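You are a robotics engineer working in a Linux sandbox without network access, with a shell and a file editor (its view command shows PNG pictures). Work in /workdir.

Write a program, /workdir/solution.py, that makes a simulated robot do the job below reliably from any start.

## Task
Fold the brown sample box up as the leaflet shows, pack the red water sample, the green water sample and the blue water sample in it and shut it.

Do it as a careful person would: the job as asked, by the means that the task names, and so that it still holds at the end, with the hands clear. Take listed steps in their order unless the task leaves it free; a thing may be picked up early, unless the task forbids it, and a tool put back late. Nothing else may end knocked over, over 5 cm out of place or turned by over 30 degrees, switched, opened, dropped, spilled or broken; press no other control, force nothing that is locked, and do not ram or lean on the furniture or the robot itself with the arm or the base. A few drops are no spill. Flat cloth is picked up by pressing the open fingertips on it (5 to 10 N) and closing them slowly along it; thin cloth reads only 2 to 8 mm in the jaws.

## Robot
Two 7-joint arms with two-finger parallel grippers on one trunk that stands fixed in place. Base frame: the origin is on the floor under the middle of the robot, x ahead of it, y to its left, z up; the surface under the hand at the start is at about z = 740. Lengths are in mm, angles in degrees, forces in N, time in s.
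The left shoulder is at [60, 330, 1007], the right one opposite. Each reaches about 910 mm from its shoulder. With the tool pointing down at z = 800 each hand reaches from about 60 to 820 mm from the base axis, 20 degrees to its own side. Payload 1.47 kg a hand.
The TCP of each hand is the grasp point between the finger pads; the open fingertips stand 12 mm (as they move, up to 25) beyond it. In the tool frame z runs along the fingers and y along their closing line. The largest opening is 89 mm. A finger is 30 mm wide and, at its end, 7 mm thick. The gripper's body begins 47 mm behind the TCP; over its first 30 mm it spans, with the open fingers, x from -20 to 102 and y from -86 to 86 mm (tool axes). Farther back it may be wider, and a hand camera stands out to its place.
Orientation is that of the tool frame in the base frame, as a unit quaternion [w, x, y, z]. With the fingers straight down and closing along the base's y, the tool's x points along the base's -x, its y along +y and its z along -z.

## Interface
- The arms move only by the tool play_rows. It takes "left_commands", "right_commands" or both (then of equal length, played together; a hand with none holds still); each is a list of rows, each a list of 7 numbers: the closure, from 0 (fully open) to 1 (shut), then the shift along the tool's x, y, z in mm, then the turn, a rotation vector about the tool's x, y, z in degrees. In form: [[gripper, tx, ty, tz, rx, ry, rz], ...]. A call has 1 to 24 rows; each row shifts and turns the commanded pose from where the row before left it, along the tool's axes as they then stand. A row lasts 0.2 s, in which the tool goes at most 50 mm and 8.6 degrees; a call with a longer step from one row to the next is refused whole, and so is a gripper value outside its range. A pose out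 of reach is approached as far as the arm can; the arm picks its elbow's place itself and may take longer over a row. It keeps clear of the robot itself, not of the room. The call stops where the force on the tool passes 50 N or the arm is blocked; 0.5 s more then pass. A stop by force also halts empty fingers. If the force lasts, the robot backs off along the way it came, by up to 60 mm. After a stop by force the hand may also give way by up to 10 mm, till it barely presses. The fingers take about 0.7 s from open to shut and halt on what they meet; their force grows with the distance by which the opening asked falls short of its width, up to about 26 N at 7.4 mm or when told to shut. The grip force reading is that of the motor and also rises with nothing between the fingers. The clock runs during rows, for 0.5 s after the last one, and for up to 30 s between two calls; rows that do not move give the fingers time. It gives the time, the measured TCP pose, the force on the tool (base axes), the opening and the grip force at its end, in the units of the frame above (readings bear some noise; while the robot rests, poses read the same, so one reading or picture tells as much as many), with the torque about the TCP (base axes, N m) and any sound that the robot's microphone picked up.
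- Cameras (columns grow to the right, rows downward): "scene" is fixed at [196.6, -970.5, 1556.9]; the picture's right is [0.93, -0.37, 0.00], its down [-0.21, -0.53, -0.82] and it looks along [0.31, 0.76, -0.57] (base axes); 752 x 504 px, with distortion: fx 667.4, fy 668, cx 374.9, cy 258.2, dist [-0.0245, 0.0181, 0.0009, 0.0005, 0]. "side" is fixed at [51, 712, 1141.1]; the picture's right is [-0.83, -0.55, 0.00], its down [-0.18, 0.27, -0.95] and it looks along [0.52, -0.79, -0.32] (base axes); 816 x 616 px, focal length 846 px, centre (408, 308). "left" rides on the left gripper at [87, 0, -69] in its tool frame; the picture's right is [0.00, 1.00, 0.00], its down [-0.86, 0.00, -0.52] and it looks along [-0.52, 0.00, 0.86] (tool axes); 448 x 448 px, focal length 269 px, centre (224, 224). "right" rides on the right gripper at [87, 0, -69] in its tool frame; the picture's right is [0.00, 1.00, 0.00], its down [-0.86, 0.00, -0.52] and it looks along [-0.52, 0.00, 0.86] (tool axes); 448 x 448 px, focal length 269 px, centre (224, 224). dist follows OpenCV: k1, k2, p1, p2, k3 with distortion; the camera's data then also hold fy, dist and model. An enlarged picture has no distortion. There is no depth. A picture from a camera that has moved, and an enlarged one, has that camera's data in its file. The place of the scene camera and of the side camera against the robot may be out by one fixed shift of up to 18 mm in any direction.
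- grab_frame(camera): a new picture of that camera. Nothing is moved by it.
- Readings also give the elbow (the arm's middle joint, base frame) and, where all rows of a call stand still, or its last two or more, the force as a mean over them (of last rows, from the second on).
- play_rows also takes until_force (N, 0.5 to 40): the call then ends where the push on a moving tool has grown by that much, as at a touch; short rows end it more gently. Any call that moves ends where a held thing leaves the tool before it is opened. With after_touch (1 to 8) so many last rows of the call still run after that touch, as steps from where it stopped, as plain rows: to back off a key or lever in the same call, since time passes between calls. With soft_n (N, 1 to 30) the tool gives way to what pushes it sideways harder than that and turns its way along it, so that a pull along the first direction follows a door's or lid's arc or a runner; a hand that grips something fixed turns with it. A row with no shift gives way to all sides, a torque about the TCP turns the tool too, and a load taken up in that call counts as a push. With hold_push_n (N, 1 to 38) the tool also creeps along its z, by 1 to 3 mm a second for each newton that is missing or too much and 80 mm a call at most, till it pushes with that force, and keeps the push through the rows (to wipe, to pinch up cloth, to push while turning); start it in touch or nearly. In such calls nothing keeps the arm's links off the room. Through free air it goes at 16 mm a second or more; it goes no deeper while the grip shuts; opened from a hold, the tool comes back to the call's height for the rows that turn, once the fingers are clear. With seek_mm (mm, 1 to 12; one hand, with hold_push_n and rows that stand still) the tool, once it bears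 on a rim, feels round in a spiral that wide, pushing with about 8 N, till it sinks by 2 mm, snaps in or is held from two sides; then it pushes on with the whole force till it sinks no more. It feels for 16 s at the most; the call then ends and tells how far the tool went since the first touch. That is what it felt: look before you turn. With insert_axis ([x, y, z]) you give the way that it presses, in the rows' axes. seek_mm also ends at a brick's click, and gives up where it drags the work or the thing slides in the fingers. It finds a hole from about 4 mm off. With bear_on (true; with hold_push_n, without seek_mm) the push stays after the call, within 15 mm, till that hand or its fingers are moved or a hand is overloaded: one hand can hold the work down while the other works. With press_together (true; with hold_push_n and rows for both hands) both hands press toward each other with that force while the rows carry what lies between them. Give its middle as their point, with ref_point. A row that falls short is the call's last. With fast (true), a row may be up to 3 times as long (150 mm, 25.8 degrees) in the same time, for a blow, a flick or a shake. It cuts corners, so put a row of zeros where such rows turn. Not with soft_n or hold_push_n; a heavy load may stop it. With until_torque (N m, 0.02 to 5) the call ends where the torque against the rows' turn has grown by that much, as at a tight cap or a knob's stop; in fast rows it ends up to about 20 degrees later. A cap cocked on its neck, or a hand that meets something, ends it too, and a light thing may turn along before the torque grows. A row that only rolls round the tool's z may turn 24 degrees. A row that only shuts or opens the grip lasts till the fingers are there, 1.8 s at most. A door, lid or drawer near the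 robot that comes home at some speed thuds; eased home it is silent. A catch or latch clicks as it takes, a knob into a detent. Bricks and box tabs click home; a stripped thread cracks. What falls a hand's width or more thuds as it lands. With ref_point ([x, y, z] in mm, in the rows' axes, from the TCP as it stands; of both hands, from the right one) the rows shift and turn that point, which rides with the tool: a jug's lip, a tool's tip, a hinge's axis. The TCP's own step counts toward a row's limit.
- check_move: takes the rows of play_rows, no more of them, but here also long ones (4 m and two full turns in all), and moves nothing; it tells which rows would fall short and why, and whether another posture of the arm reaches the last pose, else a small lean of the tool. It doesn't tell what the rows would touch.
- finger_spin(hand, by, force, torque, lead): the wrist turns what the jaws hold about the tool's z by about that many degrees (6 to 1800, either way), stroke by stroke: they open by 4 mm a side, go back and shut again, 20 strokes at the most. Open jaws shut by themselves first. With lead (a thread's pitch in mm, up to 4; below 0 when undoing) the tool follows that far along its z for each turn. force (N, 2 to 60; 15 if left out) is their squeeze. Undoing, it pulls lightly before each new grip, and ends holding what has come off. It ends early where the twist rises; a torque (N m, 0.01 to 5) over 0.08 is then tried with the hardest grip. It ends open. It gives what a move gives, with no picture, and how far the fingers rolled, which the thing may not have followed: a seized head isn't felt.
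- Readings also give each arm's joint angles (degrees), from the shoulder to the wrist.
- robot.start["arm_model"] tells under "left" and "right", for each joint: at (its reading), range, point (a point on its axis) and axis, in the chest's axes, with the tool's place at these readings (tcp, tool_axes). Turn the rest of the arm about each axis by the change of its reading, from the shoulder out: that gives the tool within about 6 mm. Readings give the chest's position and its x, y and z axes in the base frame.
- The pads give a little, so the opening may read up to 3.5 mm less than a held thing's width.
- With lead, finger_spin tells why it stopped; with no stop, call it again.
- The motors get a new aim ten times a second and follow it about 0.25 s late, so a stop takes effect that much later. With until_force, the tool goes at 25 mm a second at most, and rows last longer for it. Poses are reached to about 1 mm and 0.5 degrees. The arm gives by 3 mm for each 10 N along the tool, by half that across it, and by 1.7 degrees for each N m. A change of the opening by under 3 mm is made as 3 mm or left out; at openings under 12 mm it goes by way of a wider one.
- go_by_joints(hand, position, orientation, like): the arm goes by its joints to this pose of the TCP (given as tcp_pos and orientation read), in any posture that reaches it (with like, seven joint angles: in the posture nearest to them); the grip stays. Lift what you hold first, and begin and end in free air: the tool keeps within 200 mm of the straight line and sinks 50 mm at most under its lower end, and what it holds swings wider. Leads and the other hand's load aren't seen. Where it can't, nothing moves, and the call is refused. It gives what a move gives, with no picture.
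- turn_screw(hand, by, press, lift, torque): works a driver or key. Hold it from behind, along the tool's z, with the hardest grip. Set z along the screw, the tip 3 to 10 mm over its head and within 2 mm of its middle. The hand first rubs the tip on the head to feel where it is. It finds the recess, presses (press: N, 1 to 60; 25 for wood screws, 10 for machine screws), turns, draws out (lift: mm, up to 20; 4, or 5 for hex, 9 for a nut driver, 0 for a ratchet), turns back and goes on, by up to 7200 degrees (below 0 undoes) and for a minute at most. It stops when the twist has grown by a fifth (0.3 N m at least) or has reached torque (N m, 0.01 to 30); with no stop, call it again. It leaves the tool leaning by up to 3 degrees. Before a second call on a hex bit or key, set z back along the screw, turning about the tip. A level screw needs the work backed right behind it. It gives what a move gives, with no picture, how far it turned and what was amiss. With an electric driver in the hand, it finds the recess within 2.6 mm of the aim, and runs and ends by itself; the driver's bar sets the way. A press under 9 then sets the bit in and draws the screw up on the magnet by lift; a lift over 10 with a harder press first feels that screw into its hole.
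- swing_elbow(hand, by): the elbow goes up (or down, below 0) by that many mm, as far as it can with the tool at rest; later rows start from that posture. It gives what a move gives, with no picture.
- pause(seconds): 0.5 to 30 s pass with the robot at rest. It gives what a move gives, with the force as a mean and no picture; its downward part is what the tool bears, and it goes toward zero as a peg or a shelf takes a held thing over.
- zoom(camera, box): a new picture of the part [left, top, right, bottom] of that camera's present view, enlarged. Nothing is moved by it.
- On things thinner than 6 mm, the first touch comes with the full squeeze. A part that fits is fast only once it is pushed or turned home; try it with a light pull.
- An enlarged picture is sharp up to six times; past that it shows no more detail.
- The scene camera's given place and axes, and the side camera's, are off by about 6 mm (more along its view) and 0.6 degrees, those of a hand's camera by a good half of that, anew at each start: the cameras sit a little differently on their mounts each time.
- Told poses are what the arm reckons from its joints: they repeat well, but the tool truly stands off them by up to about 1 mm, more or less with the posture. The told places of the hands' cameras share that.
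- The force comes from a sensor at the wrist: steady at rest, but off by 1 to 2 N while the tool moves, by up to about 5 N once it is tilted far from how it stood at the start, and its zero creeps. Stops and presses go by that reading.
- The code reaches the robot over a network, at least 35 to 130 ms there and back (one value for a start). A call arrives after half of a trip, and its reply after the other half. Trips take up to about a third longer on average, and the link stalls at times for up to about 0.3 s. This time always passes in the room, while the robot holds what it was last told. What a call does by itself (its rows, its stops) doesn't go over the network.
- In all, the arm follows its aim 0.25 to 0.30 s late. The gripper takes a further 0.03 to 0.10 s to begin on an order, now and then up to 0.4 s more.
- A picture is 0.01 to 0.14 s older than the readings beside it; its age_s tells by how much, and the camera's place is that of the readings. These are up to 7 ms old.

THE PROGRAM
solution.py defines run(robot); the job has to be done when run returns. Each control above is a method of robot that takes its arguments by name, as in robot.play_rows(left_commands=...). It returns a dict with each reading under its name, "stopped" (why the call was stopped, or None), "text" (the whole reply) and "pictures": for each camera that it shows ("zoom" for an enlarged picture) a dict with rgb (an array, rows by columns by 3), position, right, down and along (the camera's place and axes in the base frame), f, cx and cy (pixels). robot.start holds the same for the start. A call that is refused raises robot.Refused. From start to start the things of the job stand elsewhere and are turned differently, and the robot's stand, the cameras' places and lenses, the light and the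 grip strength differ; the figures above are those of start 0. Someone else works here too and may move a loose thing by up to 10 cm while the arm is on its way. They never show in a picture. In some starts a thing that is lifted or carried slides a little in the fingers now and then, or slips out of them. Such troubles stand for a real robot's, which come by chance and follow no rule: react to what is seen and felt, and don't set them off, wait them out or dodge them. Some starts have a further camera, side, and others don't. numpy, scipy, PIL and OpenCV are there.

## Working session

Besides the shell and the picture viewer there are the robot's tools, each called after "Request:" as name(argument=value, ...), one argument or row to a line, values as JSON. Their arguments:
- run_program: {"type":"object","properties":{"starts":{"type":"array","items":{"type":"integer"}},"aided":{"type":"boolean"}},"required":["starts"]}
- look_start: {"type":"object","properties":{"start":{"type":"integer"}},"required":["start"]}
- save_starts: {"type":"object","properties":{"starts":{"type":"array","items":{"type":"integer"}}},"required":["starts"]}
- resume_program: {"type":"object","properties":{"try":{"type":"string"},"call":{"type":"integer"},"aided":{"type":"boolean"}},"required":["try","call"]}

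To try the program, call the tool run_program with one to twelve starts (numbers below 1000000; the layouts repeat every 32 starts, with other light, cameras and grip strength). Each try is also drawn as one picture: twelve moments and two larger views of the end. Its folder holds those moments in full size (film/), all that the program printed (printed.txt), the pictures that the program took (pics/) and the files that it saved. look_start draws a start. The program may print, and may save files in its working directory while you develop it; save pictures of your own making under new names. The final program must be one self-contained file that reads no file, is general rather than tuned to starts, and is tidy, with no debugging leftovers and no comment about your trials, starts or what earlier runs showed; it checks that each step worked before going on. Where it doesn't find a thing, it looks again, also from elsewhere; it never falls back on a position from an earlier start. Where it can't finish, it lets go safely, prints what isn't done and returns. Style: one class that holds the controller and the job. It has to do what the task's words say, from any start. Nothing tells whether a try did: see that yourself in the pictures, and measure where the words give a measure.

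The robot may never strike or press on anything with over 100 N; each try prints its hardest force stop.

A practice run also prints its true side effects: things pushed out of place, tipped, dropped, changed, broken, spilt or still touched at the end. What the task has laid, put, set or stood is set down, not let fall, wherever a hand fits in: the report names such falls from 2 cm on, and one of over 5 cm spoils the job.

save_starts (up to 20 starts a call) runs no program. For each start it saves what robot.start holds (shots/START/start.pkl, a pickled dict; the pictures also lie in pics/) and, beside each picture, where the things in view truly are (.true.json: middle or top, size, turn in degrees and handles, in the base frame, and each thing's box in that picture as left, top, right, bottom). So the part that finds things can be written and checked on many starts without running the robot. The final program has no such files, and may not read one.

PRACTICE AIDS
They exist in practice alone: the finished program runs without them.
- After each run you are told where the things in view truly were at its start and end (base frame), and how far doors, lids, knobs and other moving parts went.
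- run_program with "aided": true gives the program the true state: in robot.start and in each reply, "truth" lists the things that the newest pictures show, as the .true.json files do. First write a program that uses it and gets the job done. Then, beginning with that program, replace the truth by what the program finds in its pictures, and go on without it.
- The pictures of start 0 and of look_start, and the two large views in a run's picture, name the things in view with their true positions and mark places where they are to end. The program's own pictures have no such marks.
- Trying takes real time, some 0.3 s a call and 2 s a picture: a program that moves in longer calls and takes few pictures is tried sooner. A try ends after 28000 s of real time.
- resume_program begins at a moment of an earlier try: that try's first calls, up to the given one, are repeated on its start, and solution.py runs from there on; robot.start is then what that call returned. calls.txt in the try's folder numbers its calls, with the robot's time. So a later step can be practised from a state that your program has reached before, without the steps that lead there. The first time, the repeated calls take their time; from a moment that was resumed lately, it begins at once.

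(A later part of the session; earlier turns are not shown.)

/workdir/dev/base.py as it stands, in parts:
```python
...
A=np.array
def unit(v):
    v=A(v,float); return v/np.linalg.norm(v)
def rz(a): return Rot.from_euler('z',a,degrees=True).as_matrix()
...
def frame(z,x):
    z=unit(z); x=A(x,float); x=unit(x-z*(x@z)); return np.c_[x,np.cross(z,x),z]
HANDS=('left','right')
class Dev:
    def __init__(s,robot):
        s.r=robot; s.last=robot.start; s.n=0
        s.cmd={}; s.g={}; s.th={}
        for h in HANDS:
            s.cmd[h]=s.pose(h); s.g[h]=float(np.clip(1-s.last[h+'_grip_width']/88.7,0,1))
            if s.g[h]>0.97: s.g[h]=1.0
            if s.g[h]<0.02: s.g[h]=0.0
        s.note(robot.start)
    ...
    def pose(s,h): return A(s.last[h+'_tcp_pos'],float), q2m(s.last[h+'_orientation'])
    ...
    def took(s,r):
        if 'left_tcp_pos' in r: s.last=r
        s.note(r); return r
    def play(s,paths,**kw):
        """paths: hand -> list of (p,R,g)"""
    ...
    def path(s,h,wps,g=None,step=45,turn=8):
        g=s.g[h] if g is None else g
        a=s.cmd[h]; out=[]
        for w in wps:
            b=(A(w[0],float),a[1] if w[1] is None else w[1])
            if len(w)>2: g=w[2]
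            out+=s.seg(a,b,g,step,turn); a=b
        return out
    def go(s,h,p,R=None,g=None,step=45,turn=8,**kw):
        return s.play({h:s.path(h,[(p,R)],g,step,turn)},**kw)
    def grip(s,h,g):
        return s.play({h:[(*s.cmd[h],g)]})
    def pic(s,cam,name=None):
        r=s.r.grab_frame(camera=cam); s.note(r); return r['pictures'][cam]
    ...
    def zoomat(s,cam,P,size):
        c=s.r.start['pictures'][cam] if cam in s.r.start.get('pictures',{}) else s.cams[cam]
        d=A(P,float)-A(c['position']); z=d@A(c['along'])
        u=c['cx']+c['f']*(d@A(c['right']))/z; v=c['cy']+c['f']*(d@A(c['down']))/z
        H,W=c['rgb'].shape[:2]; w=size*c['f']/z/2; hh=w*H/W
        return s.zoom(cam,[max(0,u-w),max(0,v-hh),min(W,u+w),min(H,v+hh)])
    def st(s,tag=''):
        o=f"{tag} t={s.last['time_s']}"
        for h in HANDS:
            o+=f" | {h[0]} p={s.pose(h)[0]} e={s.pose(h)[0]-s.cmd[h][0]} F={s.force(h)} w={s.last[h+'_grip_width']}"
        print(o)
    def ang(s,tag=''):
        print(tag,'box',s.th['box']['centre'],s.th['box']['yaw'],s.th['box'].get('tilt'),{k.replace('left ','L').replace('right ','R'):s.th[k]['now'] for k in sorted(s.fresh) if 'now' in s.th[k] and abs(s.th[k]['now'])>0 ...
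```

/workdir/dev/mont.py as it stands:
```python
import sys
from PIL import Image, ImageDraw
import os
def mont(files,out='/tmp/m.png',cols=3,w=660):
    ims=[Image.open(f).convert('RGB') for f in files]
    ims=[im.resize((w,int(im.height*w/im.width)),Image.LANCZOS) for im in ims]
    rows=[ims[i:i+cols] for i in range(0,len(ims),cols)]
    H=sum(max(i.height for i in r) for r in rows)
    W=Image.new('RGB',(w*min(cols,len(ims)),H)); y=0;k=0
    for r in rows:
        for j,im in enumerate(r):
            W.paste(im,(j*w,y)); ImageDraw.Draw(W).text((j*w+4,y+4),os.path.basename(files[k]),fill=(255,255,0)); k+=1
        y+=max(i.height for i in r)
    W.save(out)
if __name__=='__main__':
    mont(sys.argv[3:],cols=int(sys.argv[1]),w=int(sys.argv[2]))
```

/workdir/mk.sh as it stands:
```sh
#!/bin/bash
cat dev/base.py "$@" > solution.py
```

View /tmp/m.png

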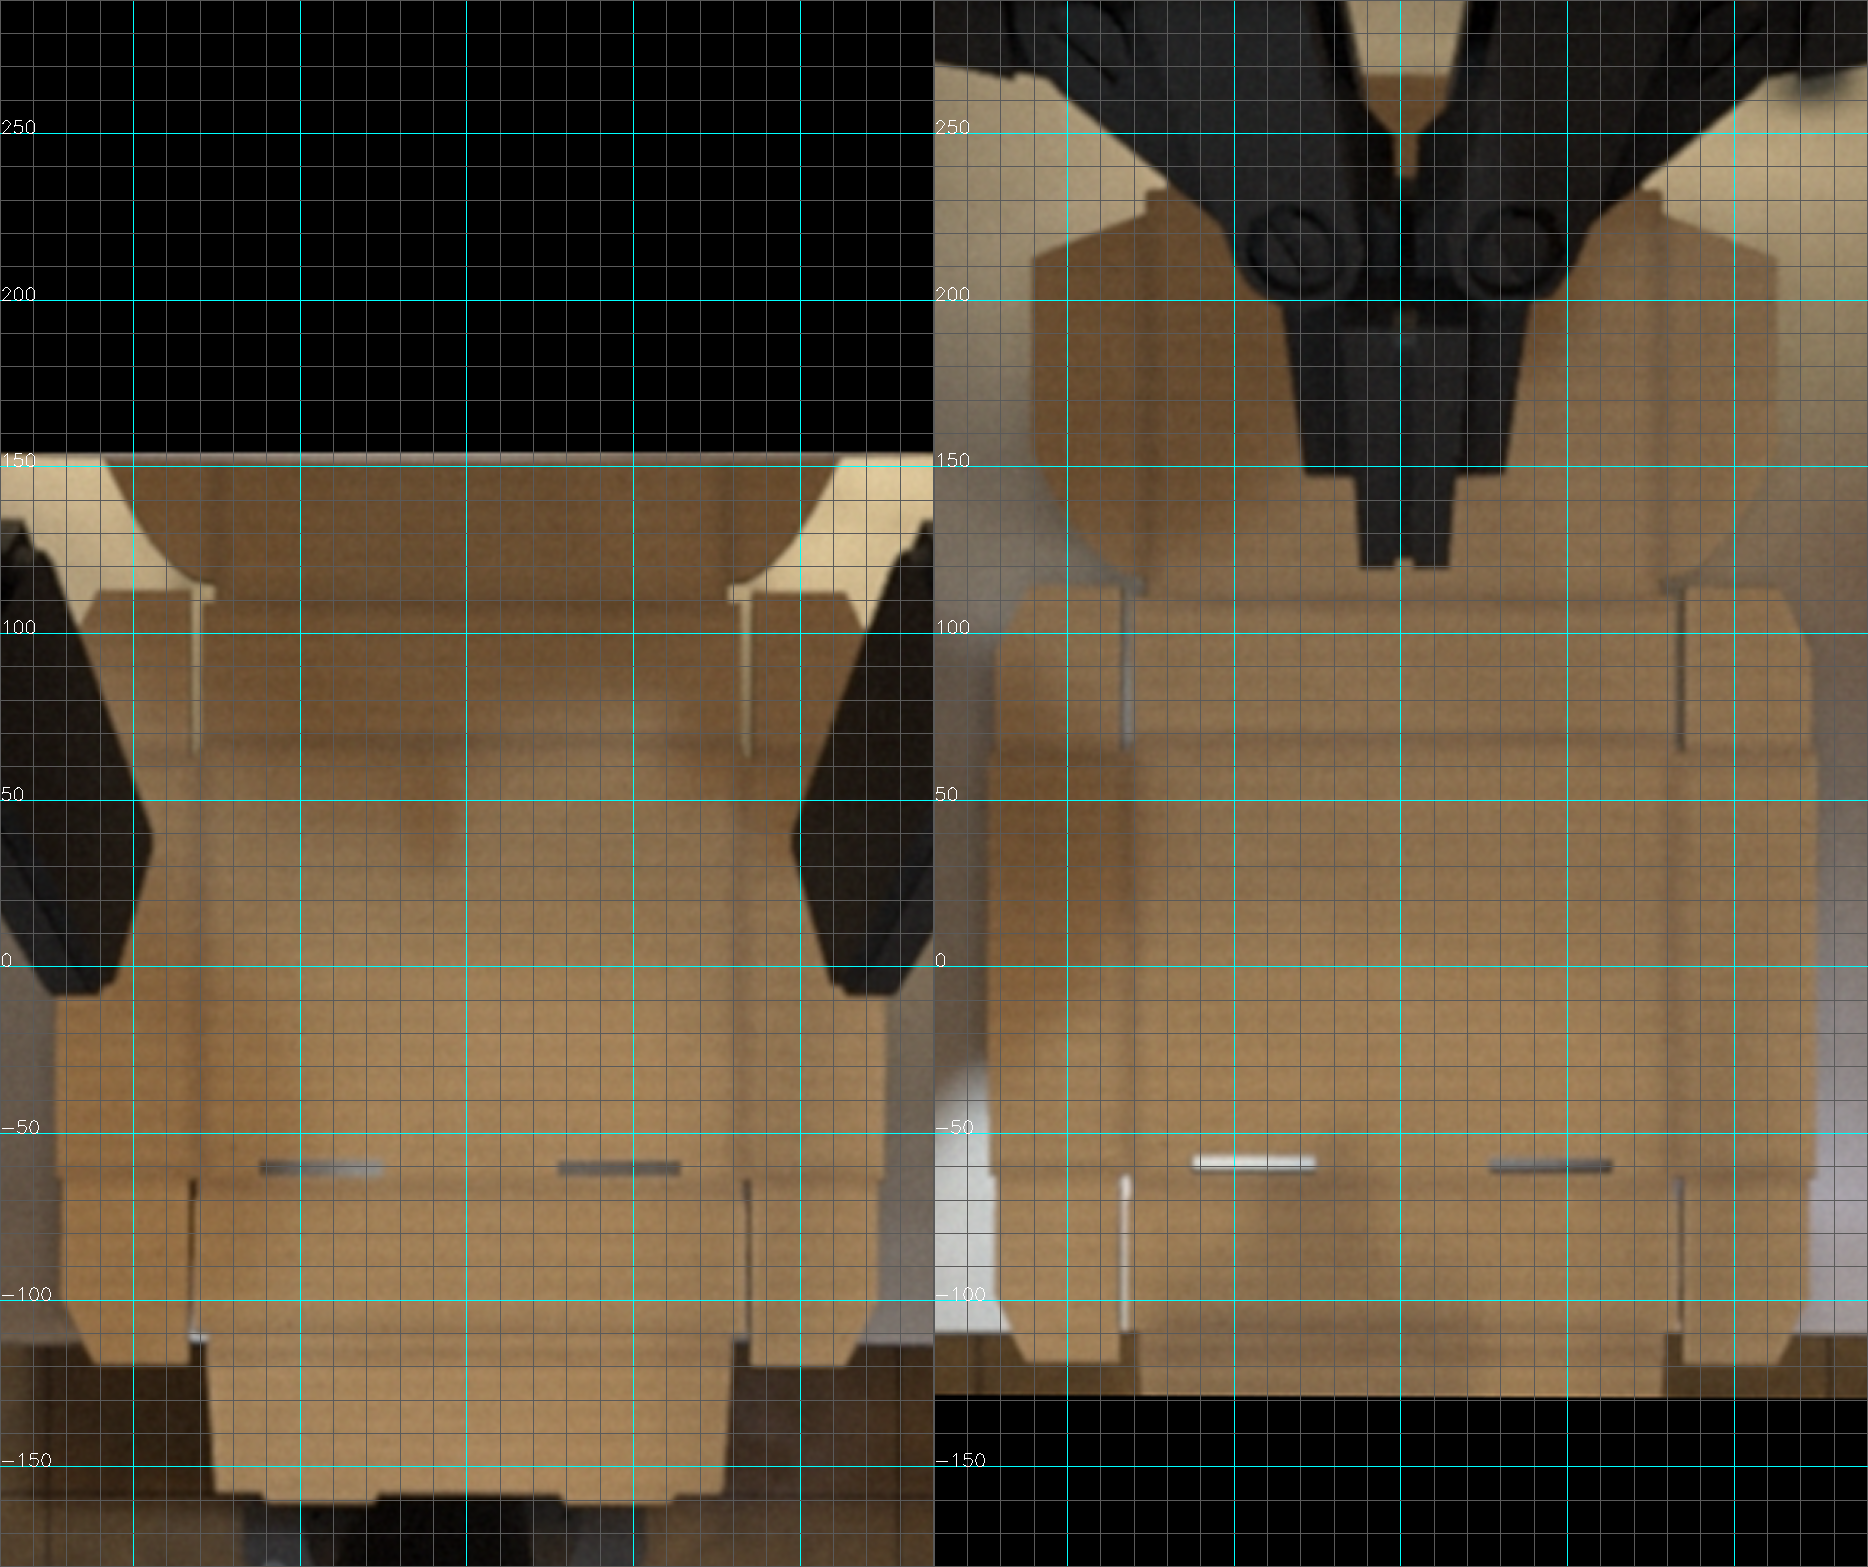

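View /tmp/m2.png

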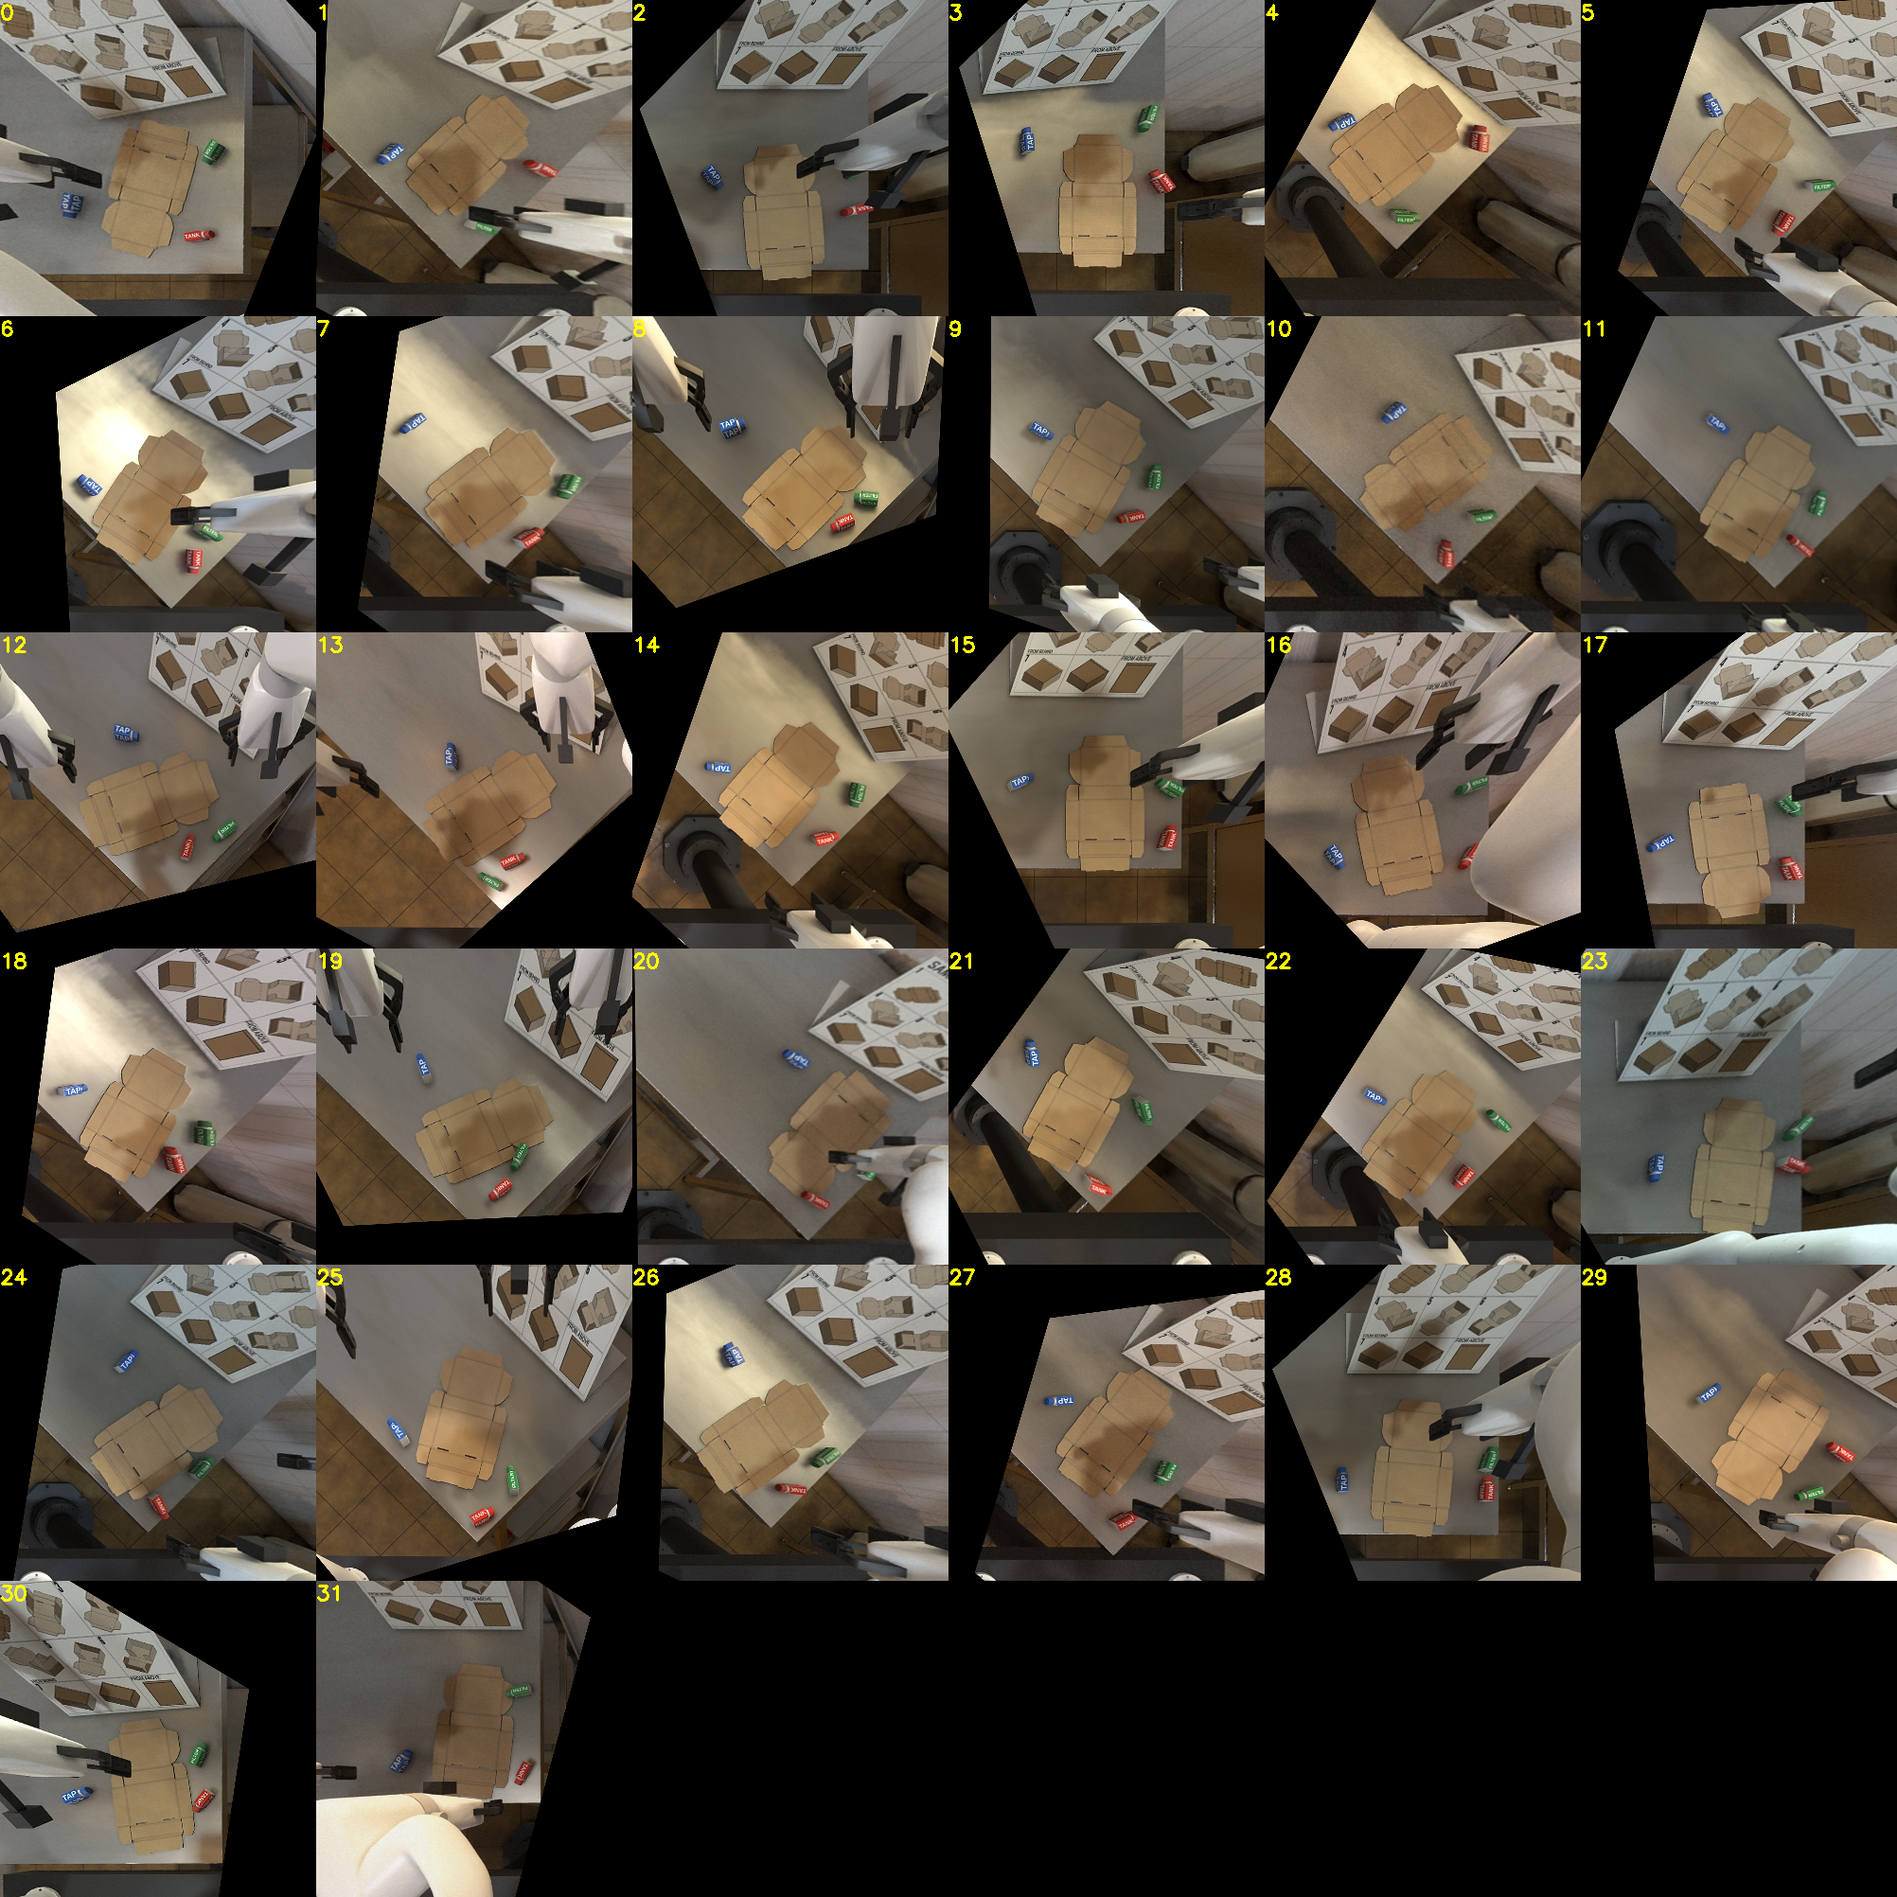

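```bash
cd /workdir; cat > dev/e2.py <<'E'
def run(robot):
    d=Dev(robot)
    b=d.th['box']; c=A([410.7,-29,740]); B=rz(b['yaw'])
    W=lambda x,y,z: c+B@A([x,y,z],float)
    D=frame([0,0,-1],[-1,0,0])
    Rr=frame(B@A([-np.sin(np.radians(25)),0,-np.cos(np.radians(25))]),[-1,0,0])
    d.play({'left':d.path('left',[(W(-135,0,80),D)],1),'right':d.path('right',[(W(40,0,80)-25*Rr[:,2],Rr)],1)}); d.st()
    d.go('left',W(-135,0,32)); 
    r=d.go('left',W(-135,0,15),step=1.0,until_force=3); d.st('table'); print(r['text'][:300])
    z=d.pose('left')[0][2]
    r=d.took(robot.pause(seconds=0.5)); d.st()
    d.cmd['left']=d.pose('left')
    for k in range(5):
        d.go('left',d.cmd['left'][0]+[0,0,0.5]); d.st('up')
    d.go('right',W(40,0,12)-25*Rr[:,2])
    r=d.play({'right':[(*d.cmd['right'],1)]*8},hold_push_n=15,bear_on=True); d.st('hold'); print(r['text'][:200])
    d.cmd['right']=d.pose('right')
    d.zoomat('side',W(-80,0,20),300); d.ang()
E
./mk.sh dev/e2.py
```

```text
(no output)
```

Request:
run_program(
  starts=[3],
  aided=true,
)

```text
start 3: the program ran to its end; ended at 14 s after 12 calls; force stops 0; side effects: sample box is still touched; picture: runs/005_start3/film.png
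truly, at the start (base frame, mm): brown sample box middle [411.0, -29.0, 741.0], turned -90.0 degrees; red water sample middle [525.0, -215.0, 754.0], turned 37.0 degrees; brown sample box inside top [412.0, -29.0, 743.0], turned -90.0 degrees; green water sample middle [722.0, -172.0, 754.0], turned 161.0 degrees; blue water sample middle [650.0, 210.0, 754.0], turned 4.0 degrees; brown sample box right side middle [411.0, -132.0, 741.0], turned to 0.0 degrees (shut 90.0, open 0.0); brown sample box right back ear middle [498.0, -132.0, 741.0], turned to 0.0 degrees (shut 90.0, open 0.0); brown sample box right front ear middle [320.0, -132.0, 741.0], turned to -0.0 degrees (shut 90.0, open 0.0); brown sample box left side middle [411.0, 74.0, 741.0], turned to 0.0 degrees (shut 90.0, open 0.0); brown sample box left front ear middle [320.0, 74.0, 741.0], turned to -0.0 degrees (shut 90.0, open 0.0); brown sample box right lid wing middle [585.0, -122.0, 741.0], turned to 0.0 degrees (shut 90.0, open 0.0); brown sample box left back ear middle [498.0, 74.0, 741.0], turned to 0.0 degrees (shut 90.0, open 0.0); brown sample box front wall middle [322.0, -29.0, 741.0], turned to -0.0 degrees (shut 90.0, open 0.0); brown sample box back wall middle [499.0, -29.0, 741.0], turned to -0.0 degrees (shut 90.0, open 0.0); brown sample box wall top middle [298.0, -29.0, 741.0], turned to -0.0 degrees (shut 90.0, open 0.0); brown sample box inner wall middle [273.0, -29.0, 741.0], turned to -0.0 degrees (shut 90.0, open 0.0)
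truly, at the end (base frame, mm): brown sample box middle [412.0, -27.0, 741.0], turned -90.0 degrees; red water sample middle [525.0, -215.0, 754.0], turned 37.0 degrees; brown sample box inside top [413.0, -27.0, 743.0], turned -90.0 degrees; green water sample middle [722.0, -172.0, 754.0], turned 161.0 degrees; blue water sample middle [650.0, 210.0, 754.0], turned 4.0 degrees; brown sample box left side middle [412.0, 76.0, 741.0], turned to 0.0 degrees (shut 90.0, open 0.0); brown sample box right side middle [412.0, -130.0, 741.0], turned to 0.0 degrees (shut 90.0, open 0.0); brown sample box left front ear middle [322.0, 76.0, 742.0], turned to 0.0 degrees (shut 90.0, open 0.0); brown sample box left back ear middle [500.0, 76.0, 741.0], turned to 0.0 degrees (shut 90.0, open 0.0); brown sample box back wall middle [500.0, -27.0, 741.0], turned to 0.0 degrees (shut 90.0, open 0.0); brown sample box front wall middle [323.0, -27.0, 741.0], turned to 0.0 degrees (shut 90.0, open 0.0); brown sample box right back ear middle [499.0, -130.0, 741.0], turned to 0.0 degrees (shut 90.0, open 0.0); brown sample box right front ear middle [321.0, -130.0, 742.0], turned to 0.0 degrees (shut 90.0, open 0.0); brown sample box wall top middle [299.0, -26.0, 742.0], turned to -0.0 degrees (shut 90.0, open 0.0); brown sample box inner wall middle [274.0, -26.0, 742.0], turned to -0.0 degrees (shut 90.0, open 0.0); brown sample box lid middle [583.0, -27.0, 742.0], turned to -0.0 degrees (shut 90.0, open 0.0)
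truly, parts that move: brown sample box right side turns from 90 (shut) to 0 (open) degrees: 0 at the start, 0 to 0 on the way, 0 at the end; brown sample box right back ear turns from 90 (shut) to 0 (open) degrees: 0 at the start, 0 to 0 on the way, 0 at the end; brown sample box right front ear turns from 90 (shut) to 0 (open) degrees: -0 at the start, -0 to -0 on the way, 0 at the end; brown sample box left side turns from 90 (shut) to 0 (open) degrees: 0 at the start, 0 to 0 on the way, 0 at the end; brown sample box left front ear turns from 90 (shut) to 0 (open) degrees: -0 at the start, -0 to -0 on the way, 0 at the end; brown sample box right lid wing turns from 90 (shut) to 0 (open) degrees: 0 at the start, 0 to 0 on the way, 0 at the end; brown sample box left back ear turns from 90 (shut) to 0 (open) degrees: 0 at the start, 0 to 0 on the way, 0 at the end; brown sample box front wall turns from 90 (shut) to 0 (open) degrees: -0 at the start, -0 to -0 on the way, 0 at the end
 t=2.0 | l p=[410.8 106.2 819.9] e=[ 0.1  0.2 -0.1] F=[0.  0.3 0.3] w=0.0 | r p=[410.8 -79.5 842.2] e=[ 0.1  0.1 -0.5] F=[0.1 0.1 0.3] w=0.0
STOPPED stopped in row 10 (left hand): the force on the tool changed by as much as was asked; the commanded pose now lies on the row's line, as far along as the tool got
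table t=5.6 | l p=[410.6 105.8 764.5] e=[0. 0. 0.] F=[-0.1 -0.1  0.6] w=0.0 | r p=[410.5 -79.3 842.2] e=[-0.2  0.3 -0.5] F=[ 0.  -0.1  0.1] w=0.0
time_s: 5.6
left_tcp_pos: [410.6, 105.8, 764.5]
left_orientation: [0.0, 0.001, 1.0, 0.001]
left_ft_force: [-0.1, -0.1, 0.6]
left_wrist_torque: [0.0, 0.01, 0.0]
left_grip_width: 0.0
left_gripper_force: 22.9
left_joint angles: [55.6, 13.8, -21.8, 140.1, 10.9, 27.6, -155.4]
left_elbow: [142.0, 244.0, 1
 t=6.7 | l p=[410.6 105.8 764.5] e=[0. 0. 0.] F=[-0.2 -0.2  0.5] w=0.0 | r p=[410.5 -79.3 842.2] e=[-0.2  0.3 -0.5] F=[ 0.  -0.1  0. ] w=0.0
up t=7.5 | l p=[410.6 105.8 764.5] e=[ 0.   0.  -0.5] F=[ 0.  -0.1  0.4] w=0.0 | r p=[410.5 -79.3 842.2] e=[-0.2  0.3 -0.5] F=[ 0.2 -0.1 -0.1] w=0.0
up t=8.2 | l p=[410.5 105.9 765.5] e=[-0.1  0.1  0. ] F=[-0.1 -0.2  0.3] w=0.0 | r p=[410.5 -79.3 842.2] e=[-0.2  0.3 -0.5] F=[ 0.1 -0.1 -0.1] w=0.0
up t=9.0 | l p=[410.5 105.9 765.4] e=[-0.1  0.1 -0.6] F=[-0.1 -0.1  0.2] w=0.0 | r p=[410.5 -79.3 842.2] e=[-0.2  0.3 -0.5] F=[0.2 0.  0. ] w=0.0
up t=9.8 | l p=[410.5 105.7 766.3] e=[-0.1 -0.1 -0.2] F=[-0.1 -0.1  0.1] w=0.0 | r p=[410.5 -79.3 842.2] e=[-0.2  0.3 -0.5] F=[ 0.  -0.1 -0.2] w=0.0
up t=10.6 | l p=[410.5 105.7 766.3] e=[-0.1 -0.1 -0.7] F=[-0.2  0.   0.1] w=0.0 | r p=[410.5 -79.3 842.2] e=[-0.2  0.3 -0.5] F=[ 0.2  0.  -0.1] w=0.0
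hold t=13.8 | l p=[410.3 105.7 766.4] e=[-0.3 -0.1 -0.6] F=[-0.2 -0.2  0. ] w=0.0 | r p=[411.6 -74.2 765.5] e=[ 0.9  5.4 -9.2] F=[-3.1 -4.1 14.6] w=0.0
time_s: 13.8
left_tcp_pos: [410.3, 105.7, 766.4]
left_orientation: [0.0, 0.001, 1.0, 0.001]
left_ft_force: [-0.2, -0.2, 0.0]
left_mean force: [-0.27, -0.19, 0.07]
left_wrist_torque: [0.02, -0.04, -0.0
 box [412.0, -27.0, 741.0] -90.0 0 {}
```

```bash
cd /workdir; cat > dev/e3.py <<'E'
def run(robot):
    d=Dev(robot)
    b=d.th['box']; c=A([412,-27,740]); B=rz(-90)
    W=lambda x,y,z: c+B@A([x,y,z],float)
    D=frame([0,0,-1],[-1,0,0])
    d.go('left',W(-135,0,25.3)); d.st()
    r=d.go('left',W(-124,0,25.3),step=0.7,until_force=4); d.st('edge')
    p0=d.pose('left')[0]; x0=(B.T@(p0-c))[0]; print('x',x0)
    r0=-x0-7-81.5; print(r0)
    for a in (5,10,15,20,30,45,60):
        t=np.radians(a)
        d.go('left',W(-81.5-7-(r0-0.5)*np.cos(t),0,25.3+r0*np.sin(t)),step=2); d.st(a)
        d.zoomat('side',W(-80,0,20),300); d.ang()
E
./mk.sh dev/e3.py
```

```text
(no output)
```

Request:
resume_program(
  try="runs/005_start3",
  call=11,
  aided=true,
)

```text
start 3: the program crashed; ended at 18 s after 3 calls; force stops 0; side effects: sample box is still touched; sample box left side is still touched; picture: runs/006_start3/film.png
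truly, at the start (base frame, mm): brown sample box middle [411.0, -29.0, 741.0], turned -90.0 degrees; red water sample middle [525.0, -215.0, 754.0], turned 37.0 degrees; brown sample box inside top [412.0, -29.0, 743.0], turned -90.0 degrees; green water sample middle [722.0, -172.0, 754.0], turned 161.0 degrees; blue water sample middle [650.0, 210.0, 754.0], turned 4.0 degrees; brown sample box right side middle [411.0, -132.0, 741.0], turned to 0.0 degrees (shut 90.0, open 0.0); brown sample box right back ear middle [498.0, -132.0, 741.0], turned to 0.0 degrees (shut 90.0, open 0.0); brown sample box right front ear middle [320.0, -132.0, 741.0], turned to -0.0 degrees (shut 90.0, open 0.0); brown sample box left side middle [411.0, 74.0, 741.0], turned to 0.0 degrees (shut 90.0, open 0.0); brown sample box left front ear middle [320.0, 74.0, 741.0], turned to -0.0 degrees (shut 90.0, open 0.0); brown sample box right lid wing middle [585.0, -122.0, 741.0], turned to 0.0 degrees (shut 90.0, open 0.0); brown sample box left back ear middle [498.0, 74.0, 741.0], turned to 0.0 degrees (shut 90.0, open 0.0); brown sample box front wall middle [322.0, -29.0, 741.0], turned to -0.0 degrees (shut 90.0, open 0.0); brown sample box back wall middle [499.0, -29.0, 741.0], turned to -0.0 degrees (shut 90.0, open 0.0); brown sample box wall top middle [298.0, -29.0, 741.0], turned to -0.0 degrees (shut 90.0, open 0.0); brown sample box inner wall middle [273.0, -29.0, 741.0], turned to -0.0 degrees (shut 90.0, open 0.0)
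truly, at the end (base frame, mm): brown sample box middle [412.0, -27.0, 741.0], turned -90.0 degrees; red water sample middle [525.0, -215.0, 754.0], turned 37.0 degrees; brown sample box inside top [414.0, -27.0, 743.0], turned -90.0 degrees; green water sample middle [722.0, -172.0, 754.0], turned 161.0 degrees; blue water sample middle [650.0, 210.0, 754.0], turned 4.0 degrees; brown sample box left side middle [412.0, 77.0, 741.0], turned to -0.0 degrees (shut 90.0, open 0.0); brown sample box right side middle [412.0, -130.0, 741.0], turned to 0.0 degrees (shut 90.0, open 0.0); brown sample box left back ear middle [500.0, 76.0, 742.0], turned to 0.1 degrees (shut 90.0, open 0.0); brown sample box left front ear middle [322.0, 77.0, 742.0], turned to 0.0 degrees (shut 90.0, open 0.0); brown sample box back wall middle [500.0, -27.0, 741.0], turned to 0.0 degrees (shut 90.0, open 0.0); brown sample box front wall middle [324.0, -26.0, 741.0], turned to 0.0 degrees (shut 90.0, open 0.0); brown sample box right back ear middle [499.0, -130.0, 741.0], turned to 0.0 degrees (shut 90.0, open 0.0); brown sample box right front ear middle [321.0, -129.0, 742.0], turned to 0.0 degrees (shut 90.0, open 0.0); brown sample box wall top middle [299.0, -26.0, 742.0], turned to -0.0 degrees (shut 90.0, open 0.0); brown sample box inner wall middle [274.0, -26.0, 742.0], turned to -0.0 degrees (shut 90.0, open 0.0); brown sample box lid middle [583.0, -27.0, 742.0], turned to -0.0 degrees (shut 90.0, open 0.0)
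truly, parts that move: brown sample box right side turns from 90 (shut) to 0 (open) degrees: 0 at the start, 0 to 0 on the way, 0 at the end; brown sample box right back ear turns from 90 (shut) to 0 (open) degrees: 0 at the start, 0 to 0 on the way, 0 at the end; brown sample box right front ear turns from 90 (shut) to 0 (open) degrees: -0 at the start, -0 to -0 on the way, 0 at the end; brown sample box left side turns from 90 (shut) to 0 (open) degrees: 0 at the start, 0 to 0 on the way, -0 at the end; brown sample box left front ear turns from 90 (shut) to 0 (open) degrees: -0 at the start, -0 to -0 on the way, 0 at the end; brown sample box right lid wing turns from 90 (shut) to 0 (open) degrees: 0 at the start, 0 to 0 on the way, 0 at the end; brown sample box left back ear turns from 90 (shut) to 0 (open) degrees: 0 at the start, 0 to 0.1 on the way, 0.1 at the end; brown sample box front wall turns from 90 (shut) to 0 (open) degrees: -0 at the start, -0 to -0 on the way, 0 at the end
 t=14.6 | l p=[411.5 108.  765.3] e=[-0.5  0.   0. ] F=[0.1 0.1 0.3] w=0.0 | r p=[411.6 -74.  765.6] e=[0.  0.1 0. ] F=[-2.9 -4.2 14.5] w=0.0
STOPPED stopped in row 11 (left hand): the force on the tool changed by as much as was asked; the commanded pose now lies on the row's line, as far along as the tool got
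edge t=17.3 | l p=[412.3 101.9 767.1] e=[0. 0. 0.] F=[-0.5  0.8  3.2] w=0.0 | r p=[411.7 -73.9 765.6] e=[0.1 0.2 0. ] F=[-2.7 -3.8 14.3] w=0.0
x -128.9
40.400000000000006
5 t=18.1 | l p=[412.2 101.8 767.4] e=[ 0.2  0.6 -1.4] F=[0.1 0.3 0.5] w=0.0 | r p=[411.7 -73.9 765.6] e=[0.1 0.2 0. ] F=[-2.8 -3.9 14.2] w=0.0
Traceback (most recent call last):
  File "solution.py", line 100, in run
    d.zoomat('side',W(-80,0,20),300); d.ang()
    ~~~~~~~~^^^^^^^^^^^^^^^^^^^^^^^^
  File "solution.py", line 76, in zoomat
    c=s.r.start['pictures'][cam] if cam in s.r.start.get('pictures',{}) else s.cams[cam]
                                                                             ^^^^^^
AttributeError: 'Dev' object has no attribute 'cams'
```

```bash
cd /workdir; ls runs
```

```text
003_start6
004_start3
005_start3
006_start3
```

```bash
cd /workdir; python3 - <<'E'
import re
s=open('dev/base.py').read()
s=s.replace("c=s.r.start['pictures'][cam] if cam in s.r.start.get('pictures',{}) else s.cams[cam]","""if cam in HANDS:
            p,R=s.pose(cam); c=dict(position=p+R@A([87,0,-69.]),right=R[:,1],down=R@A([-0.857,0,-0.515]),along=R@A([-0.515,0,0.857]),f=268.8,cx=224,cy=224,rgb=np.zeros((448,448)))
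        else:
            if cam not in s.cams: s.cams[cam]=s.pic(cam)
            c=s.cams[cam]""").replace("s.cmd={}; s.g={}; s.th={}","s.cmd={}; s.g={}; s.th={}; s.cams=dict(robot.start.get('pictures',{}))")
open('dev/base.py','w').write(s)
E
cat > dev/e3.py <<'E'
def run(robot):
    d=Dev(robot)
    D=frame([0,0,-1],[-1,0,0])
    print(d.r.start['pictures']['side']['position'])
    c=d.cams['side']; 
    a=A(c['along']); a[2]=0; a=unit(a)
    d.go('left',[400,300,1050])
    P=A([430,-250,1000.])
    cp=A(c['position']); v=unit(P-cp)
    for nm,x in (('x',v),('y',np.cross(v,[0,0,1]))):
        z=A([0,0,-1.]); z=unit(z-v*(z@v))
        if x[0]>0: x=-x
        R=frame(z,x)
        for g in (0.5,1):
            d.go('right',P,R,g); d.grip('right',g); d.st()
            d.zoomat('side',P-R[:,2]*20,170)
    d.go('right',P,D,0); d.grip('right',0); d.zoomat('side',P-R[:,2]*100,450)
    d.grip('right',0.7)
    d.zoomat('right',P+A([0,0,-10]),70)
E
./mk.sh dev/e3.py
```

```text
(no output)
```

Request:
run_program(
  starts=[3],
  aided=true,
)

```text
start 3: the program ran to its end; ended at 18 s after 18 calls; force stops 0; side effects: none; picture: runs/007_start3/film.png
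truly, at the start (base frame, mm): brown sample box middle [411.0, -29.0, 741.0], turned -90.0 degrees; red water sample middle [525.0, -215.0, 754.0], turned 37.0 degrees; brown sample box inside top [412.0, -29.0, 743.0], turned -90.0 degrees; green water sample middle [722.0, -172.0, 754.0], turned 161.0 degrees; blue water sample middle [650.0, 210.0, 754.0], turned 4.0 degrees; brown sample box right side middle [411.0, -132.0, 741.0], turned to 0.0 degrees (shut 90.0, open 0.0); brown sample box right back ear middle [498.0, -132.0, 741.0], turned to 0.0 degrees (shut 90.0, open 0.0); brown sample box right front ear middle [320.0, -132.0, 741.0], turned to -0.0 degrees (shut 90.0, open 0.0); brown sample box left side middle [411.0, 74.0, 741.0], turned to 0.0 degrees (shut 90.0, open 0.0); brown sample box left front ear middle [320.0, 74.0, 741.0], turned to -0.0 degrees (shut 90.0, open 0.0); brown sample box right lid wing middle [585.0, -122.0, 741.0], turned to 0.0 degrees (shut 90.0, open 0.0); brown sample box left back ear middle [498.0, 74.0, 741.0], turned to 0.0 degrees (shut 90.0, open 0.0); brown sample box front wall middle [322.0, -29.0, 741.0], turned to -0.0 degrees (shut 90.0, open 0.0); brown sample box back wall middle [499.0, -29.0, 741.0], turned to -0.0 degrees (shut 90.0, open 0.0); brown sample box wall top middle [298.0, -29.0, 741.0], turned to -0.0 degrees (shut 90.0, open 0.0); brown sample box inner wall middle [273.0, -29.0, 741.0], turned to -0.0 degrees (shut 90.0, open 0.0)
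truly, at the end (base frame, mm): brown sample box middle [411.0, -29.0, 741.0], turned -90.0 degrees; red water sample middle [525.0, -215.0, 754.0], turned 37.0 degrees; brown sample box inside top [412.0, -29.0, 743.0], turned -90.0 degrees; green water sample middle [722.0, -172.0, 754.0], turned 161.0 degrees; blue water sample middle [650.0, 210.0, 754.0], turned 4.0 degrees; brown sample box right side middle [411.0, -132.0, 741.0], turned to 0.0 degrees (shut 90.0, open 0.0); brown sample box right back ear middle [498.0, -132.0, 741.0], turned to 0.0 degrees (shut 90.0, open 0.0); brown sample box right front ear middle [320.0, -132.0, 741.0], turned to -0.0 degrees (shut 90.0, open 0.0); brown sample box right lid wing middle [585.0, -122.0, 741.0], turned to 0.0 degrees (shut 90.0, open 0.0); brown sample box back wall middle [499.0, -29.0, 741.0], turned to -0.0 degrees (shut 90.0, open 0.0); brown sample box front wall middle [322.0, -29.0, 741.0], turned to -0.0 degrees (shut 90.0, open 0.0); brown sample box wall top middle [298.0, -29.0, 741.0], turned to -0.0 degrees (shut 90.0, open 0.0); brown sample box lid middle [582.0, -29.0, 741.0], turned to -0.0 degrees (shut 90.0, open 0.0); brown sample box inner wall middle [273.0, -29.0, 741.0], turned to -0.0 degrees (shut 90.0, open 0.0); brown sample box left side middle [411.0, 74.0, 741.0], turned to 0.0 degrees (shut 90.0, open 0.0); brown sample box left front ear middle [320.0, 74.0, 741.0], turned to -0.0 degrees (shut 90.0, open 0.0)
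truly, parts that move: brown sample box right side turns from 90 (shut) to 0 (open) degrees: 0 at the start, 0 to 0 on the way, 0 at the end; brown sample box right back ear turns from 90 (shut) to 0 (open) degrees: 0 at the start, 0 to 0 on the way, 0 at the end; brown sample box right front ear turns from 90 (shut) to 0 (open) degrees: -0 at the start, -0 to -0 on the way, -0 at the end; brown sample box left side turns from 90 (shut) to 0 (open) degrees: 0 at the start, 0 to 0 on the way, 0 at the end; brown sample box left front ear turns from 90 (shut) to 0 (open) degrees: -0 at the start, -0 to -0 on the way, -0 at the end; brown sample box right lid wing turns from 90 (shut) to 0 (open) degrees: 0 at the start, 0 to 0 on the way, 0 at the end; brown sample box left back ear turns from 90 (shut) to 0 (open) degrees: 0 at the start, 0 to 0 on the way, 0 at the end; brown sample box front wall turns from 90 (shut) to 0 (open) degrees: -0 at the start, -0 to -0 on the way, -0 at the end
[ 276.3 -794.2 1063.1]
 t=6.6 | l p=[ 399.7  299.8 1050. ] e=[-0.3 -0.2  0. ] F=[-0.2 -0.2  0.4] w=88.9 | r p=[ 429.4 -250.   999.7] e=[-0.6  0.  -0.3] F=[ 0.2 -0.1  0.2] w=44.8
 t=8.7 | l p=[ 399.7  299.8 1050. ] e=[-0.3 -0.2  0. ] F=[-0.1 -0.3  0.4] w=88.9 | r p=[ 429.4 -250.   999.7] e=[-0.6  0.  -0.3] F=[0.2 0.1 0.1] w=0.0
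 t=12.5 | l p=[ 399.7  299.8 1050. ] e=[-0.3 -0.2  0. ] F=[-0.2  0.   0.4] w=88.9 | r p=[ 430.2 -249.8 1000.1] e=[0.2 0.2 0.1] F=[ 0.  -0.1  0. ] w=44.8
 t=14.6 | l p=[ 399.7  299.8 1050. ] e=[-0.3 -0.2  0. ] F=[-0.2  0.1  0.4] w=88.9 | r p=[ 430.2 -249.8 1000.1] e=[0.2 0.2 0.1] F=[ 0.  -0.1  0.1] w=0.0
```

```bash
cd /workdir; cat > last.sh <<'E'
#!/bin/bash
# montage of the pictures of the last run
d=$(ls -d runs/* | sort | tail -1); echo $d
python3 dev/mont.py ${1:-3} ${2:-600} $(ls $d/pics/*.png | grep -v /000_ | grep "${3:-.}" | tail -${4:-12})
E
chmod +x last.sh; ./last.sh
```

```text
runs/007_start3
```

View /tmp/m.png

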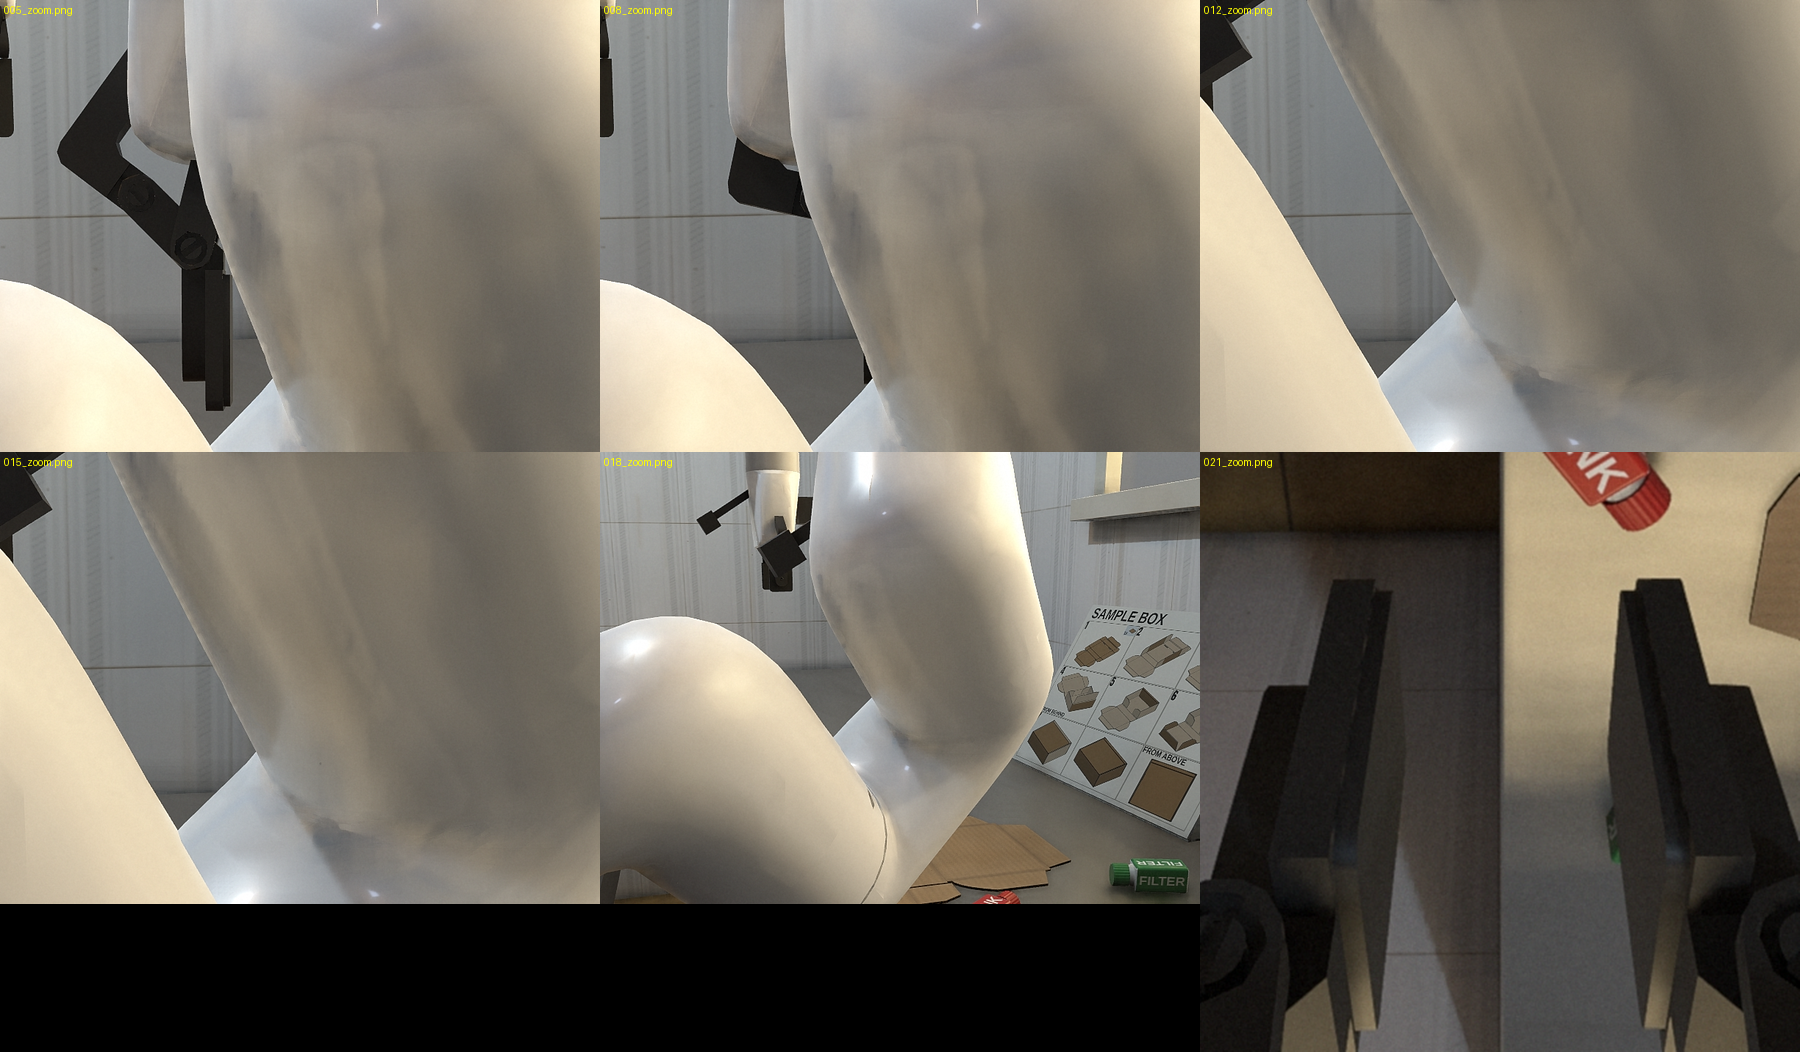

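```bash
cd /workdir; cat > dev/e3.py <<'E'
def run(robot):
    d=Dev(robot)
    c=A([412,-27,740]); B=rz(-90)
    W=lambda x,y,z: c+B@A([x,y,z],float)
    D=frame([0,0,-1],[-1,0,0])
    S=frame([0,0,-1],[0,1,0])
    d.go('left',W(-150,0,40))
    d.go('left',W(-150,0,40),S); d.st()
    d.go('left',W(-145,0,24.3)); d.st()
    r=d.go('left',W(-134,0,24.3),step=0.7,until_force=5); d.st('edge')
    p0=d.pose('left')[0]; x0=(B.T@(p0-c))[0]; print('x',x0)
    r0=43
    for a in (0,5,10,15,20,30,45):
        t=np.radians(a)
        d.go('left',W(x0+1+r0*(1-np.cos(t)),0,24.5+r0*np.sin(t)),step=2); d.st(a)
        if a in (10,45): d.zoomat('side',W(-80,0,20),300); d.ang()
E
./mk.sh dev/e3.py
```

```text
(no output)
```

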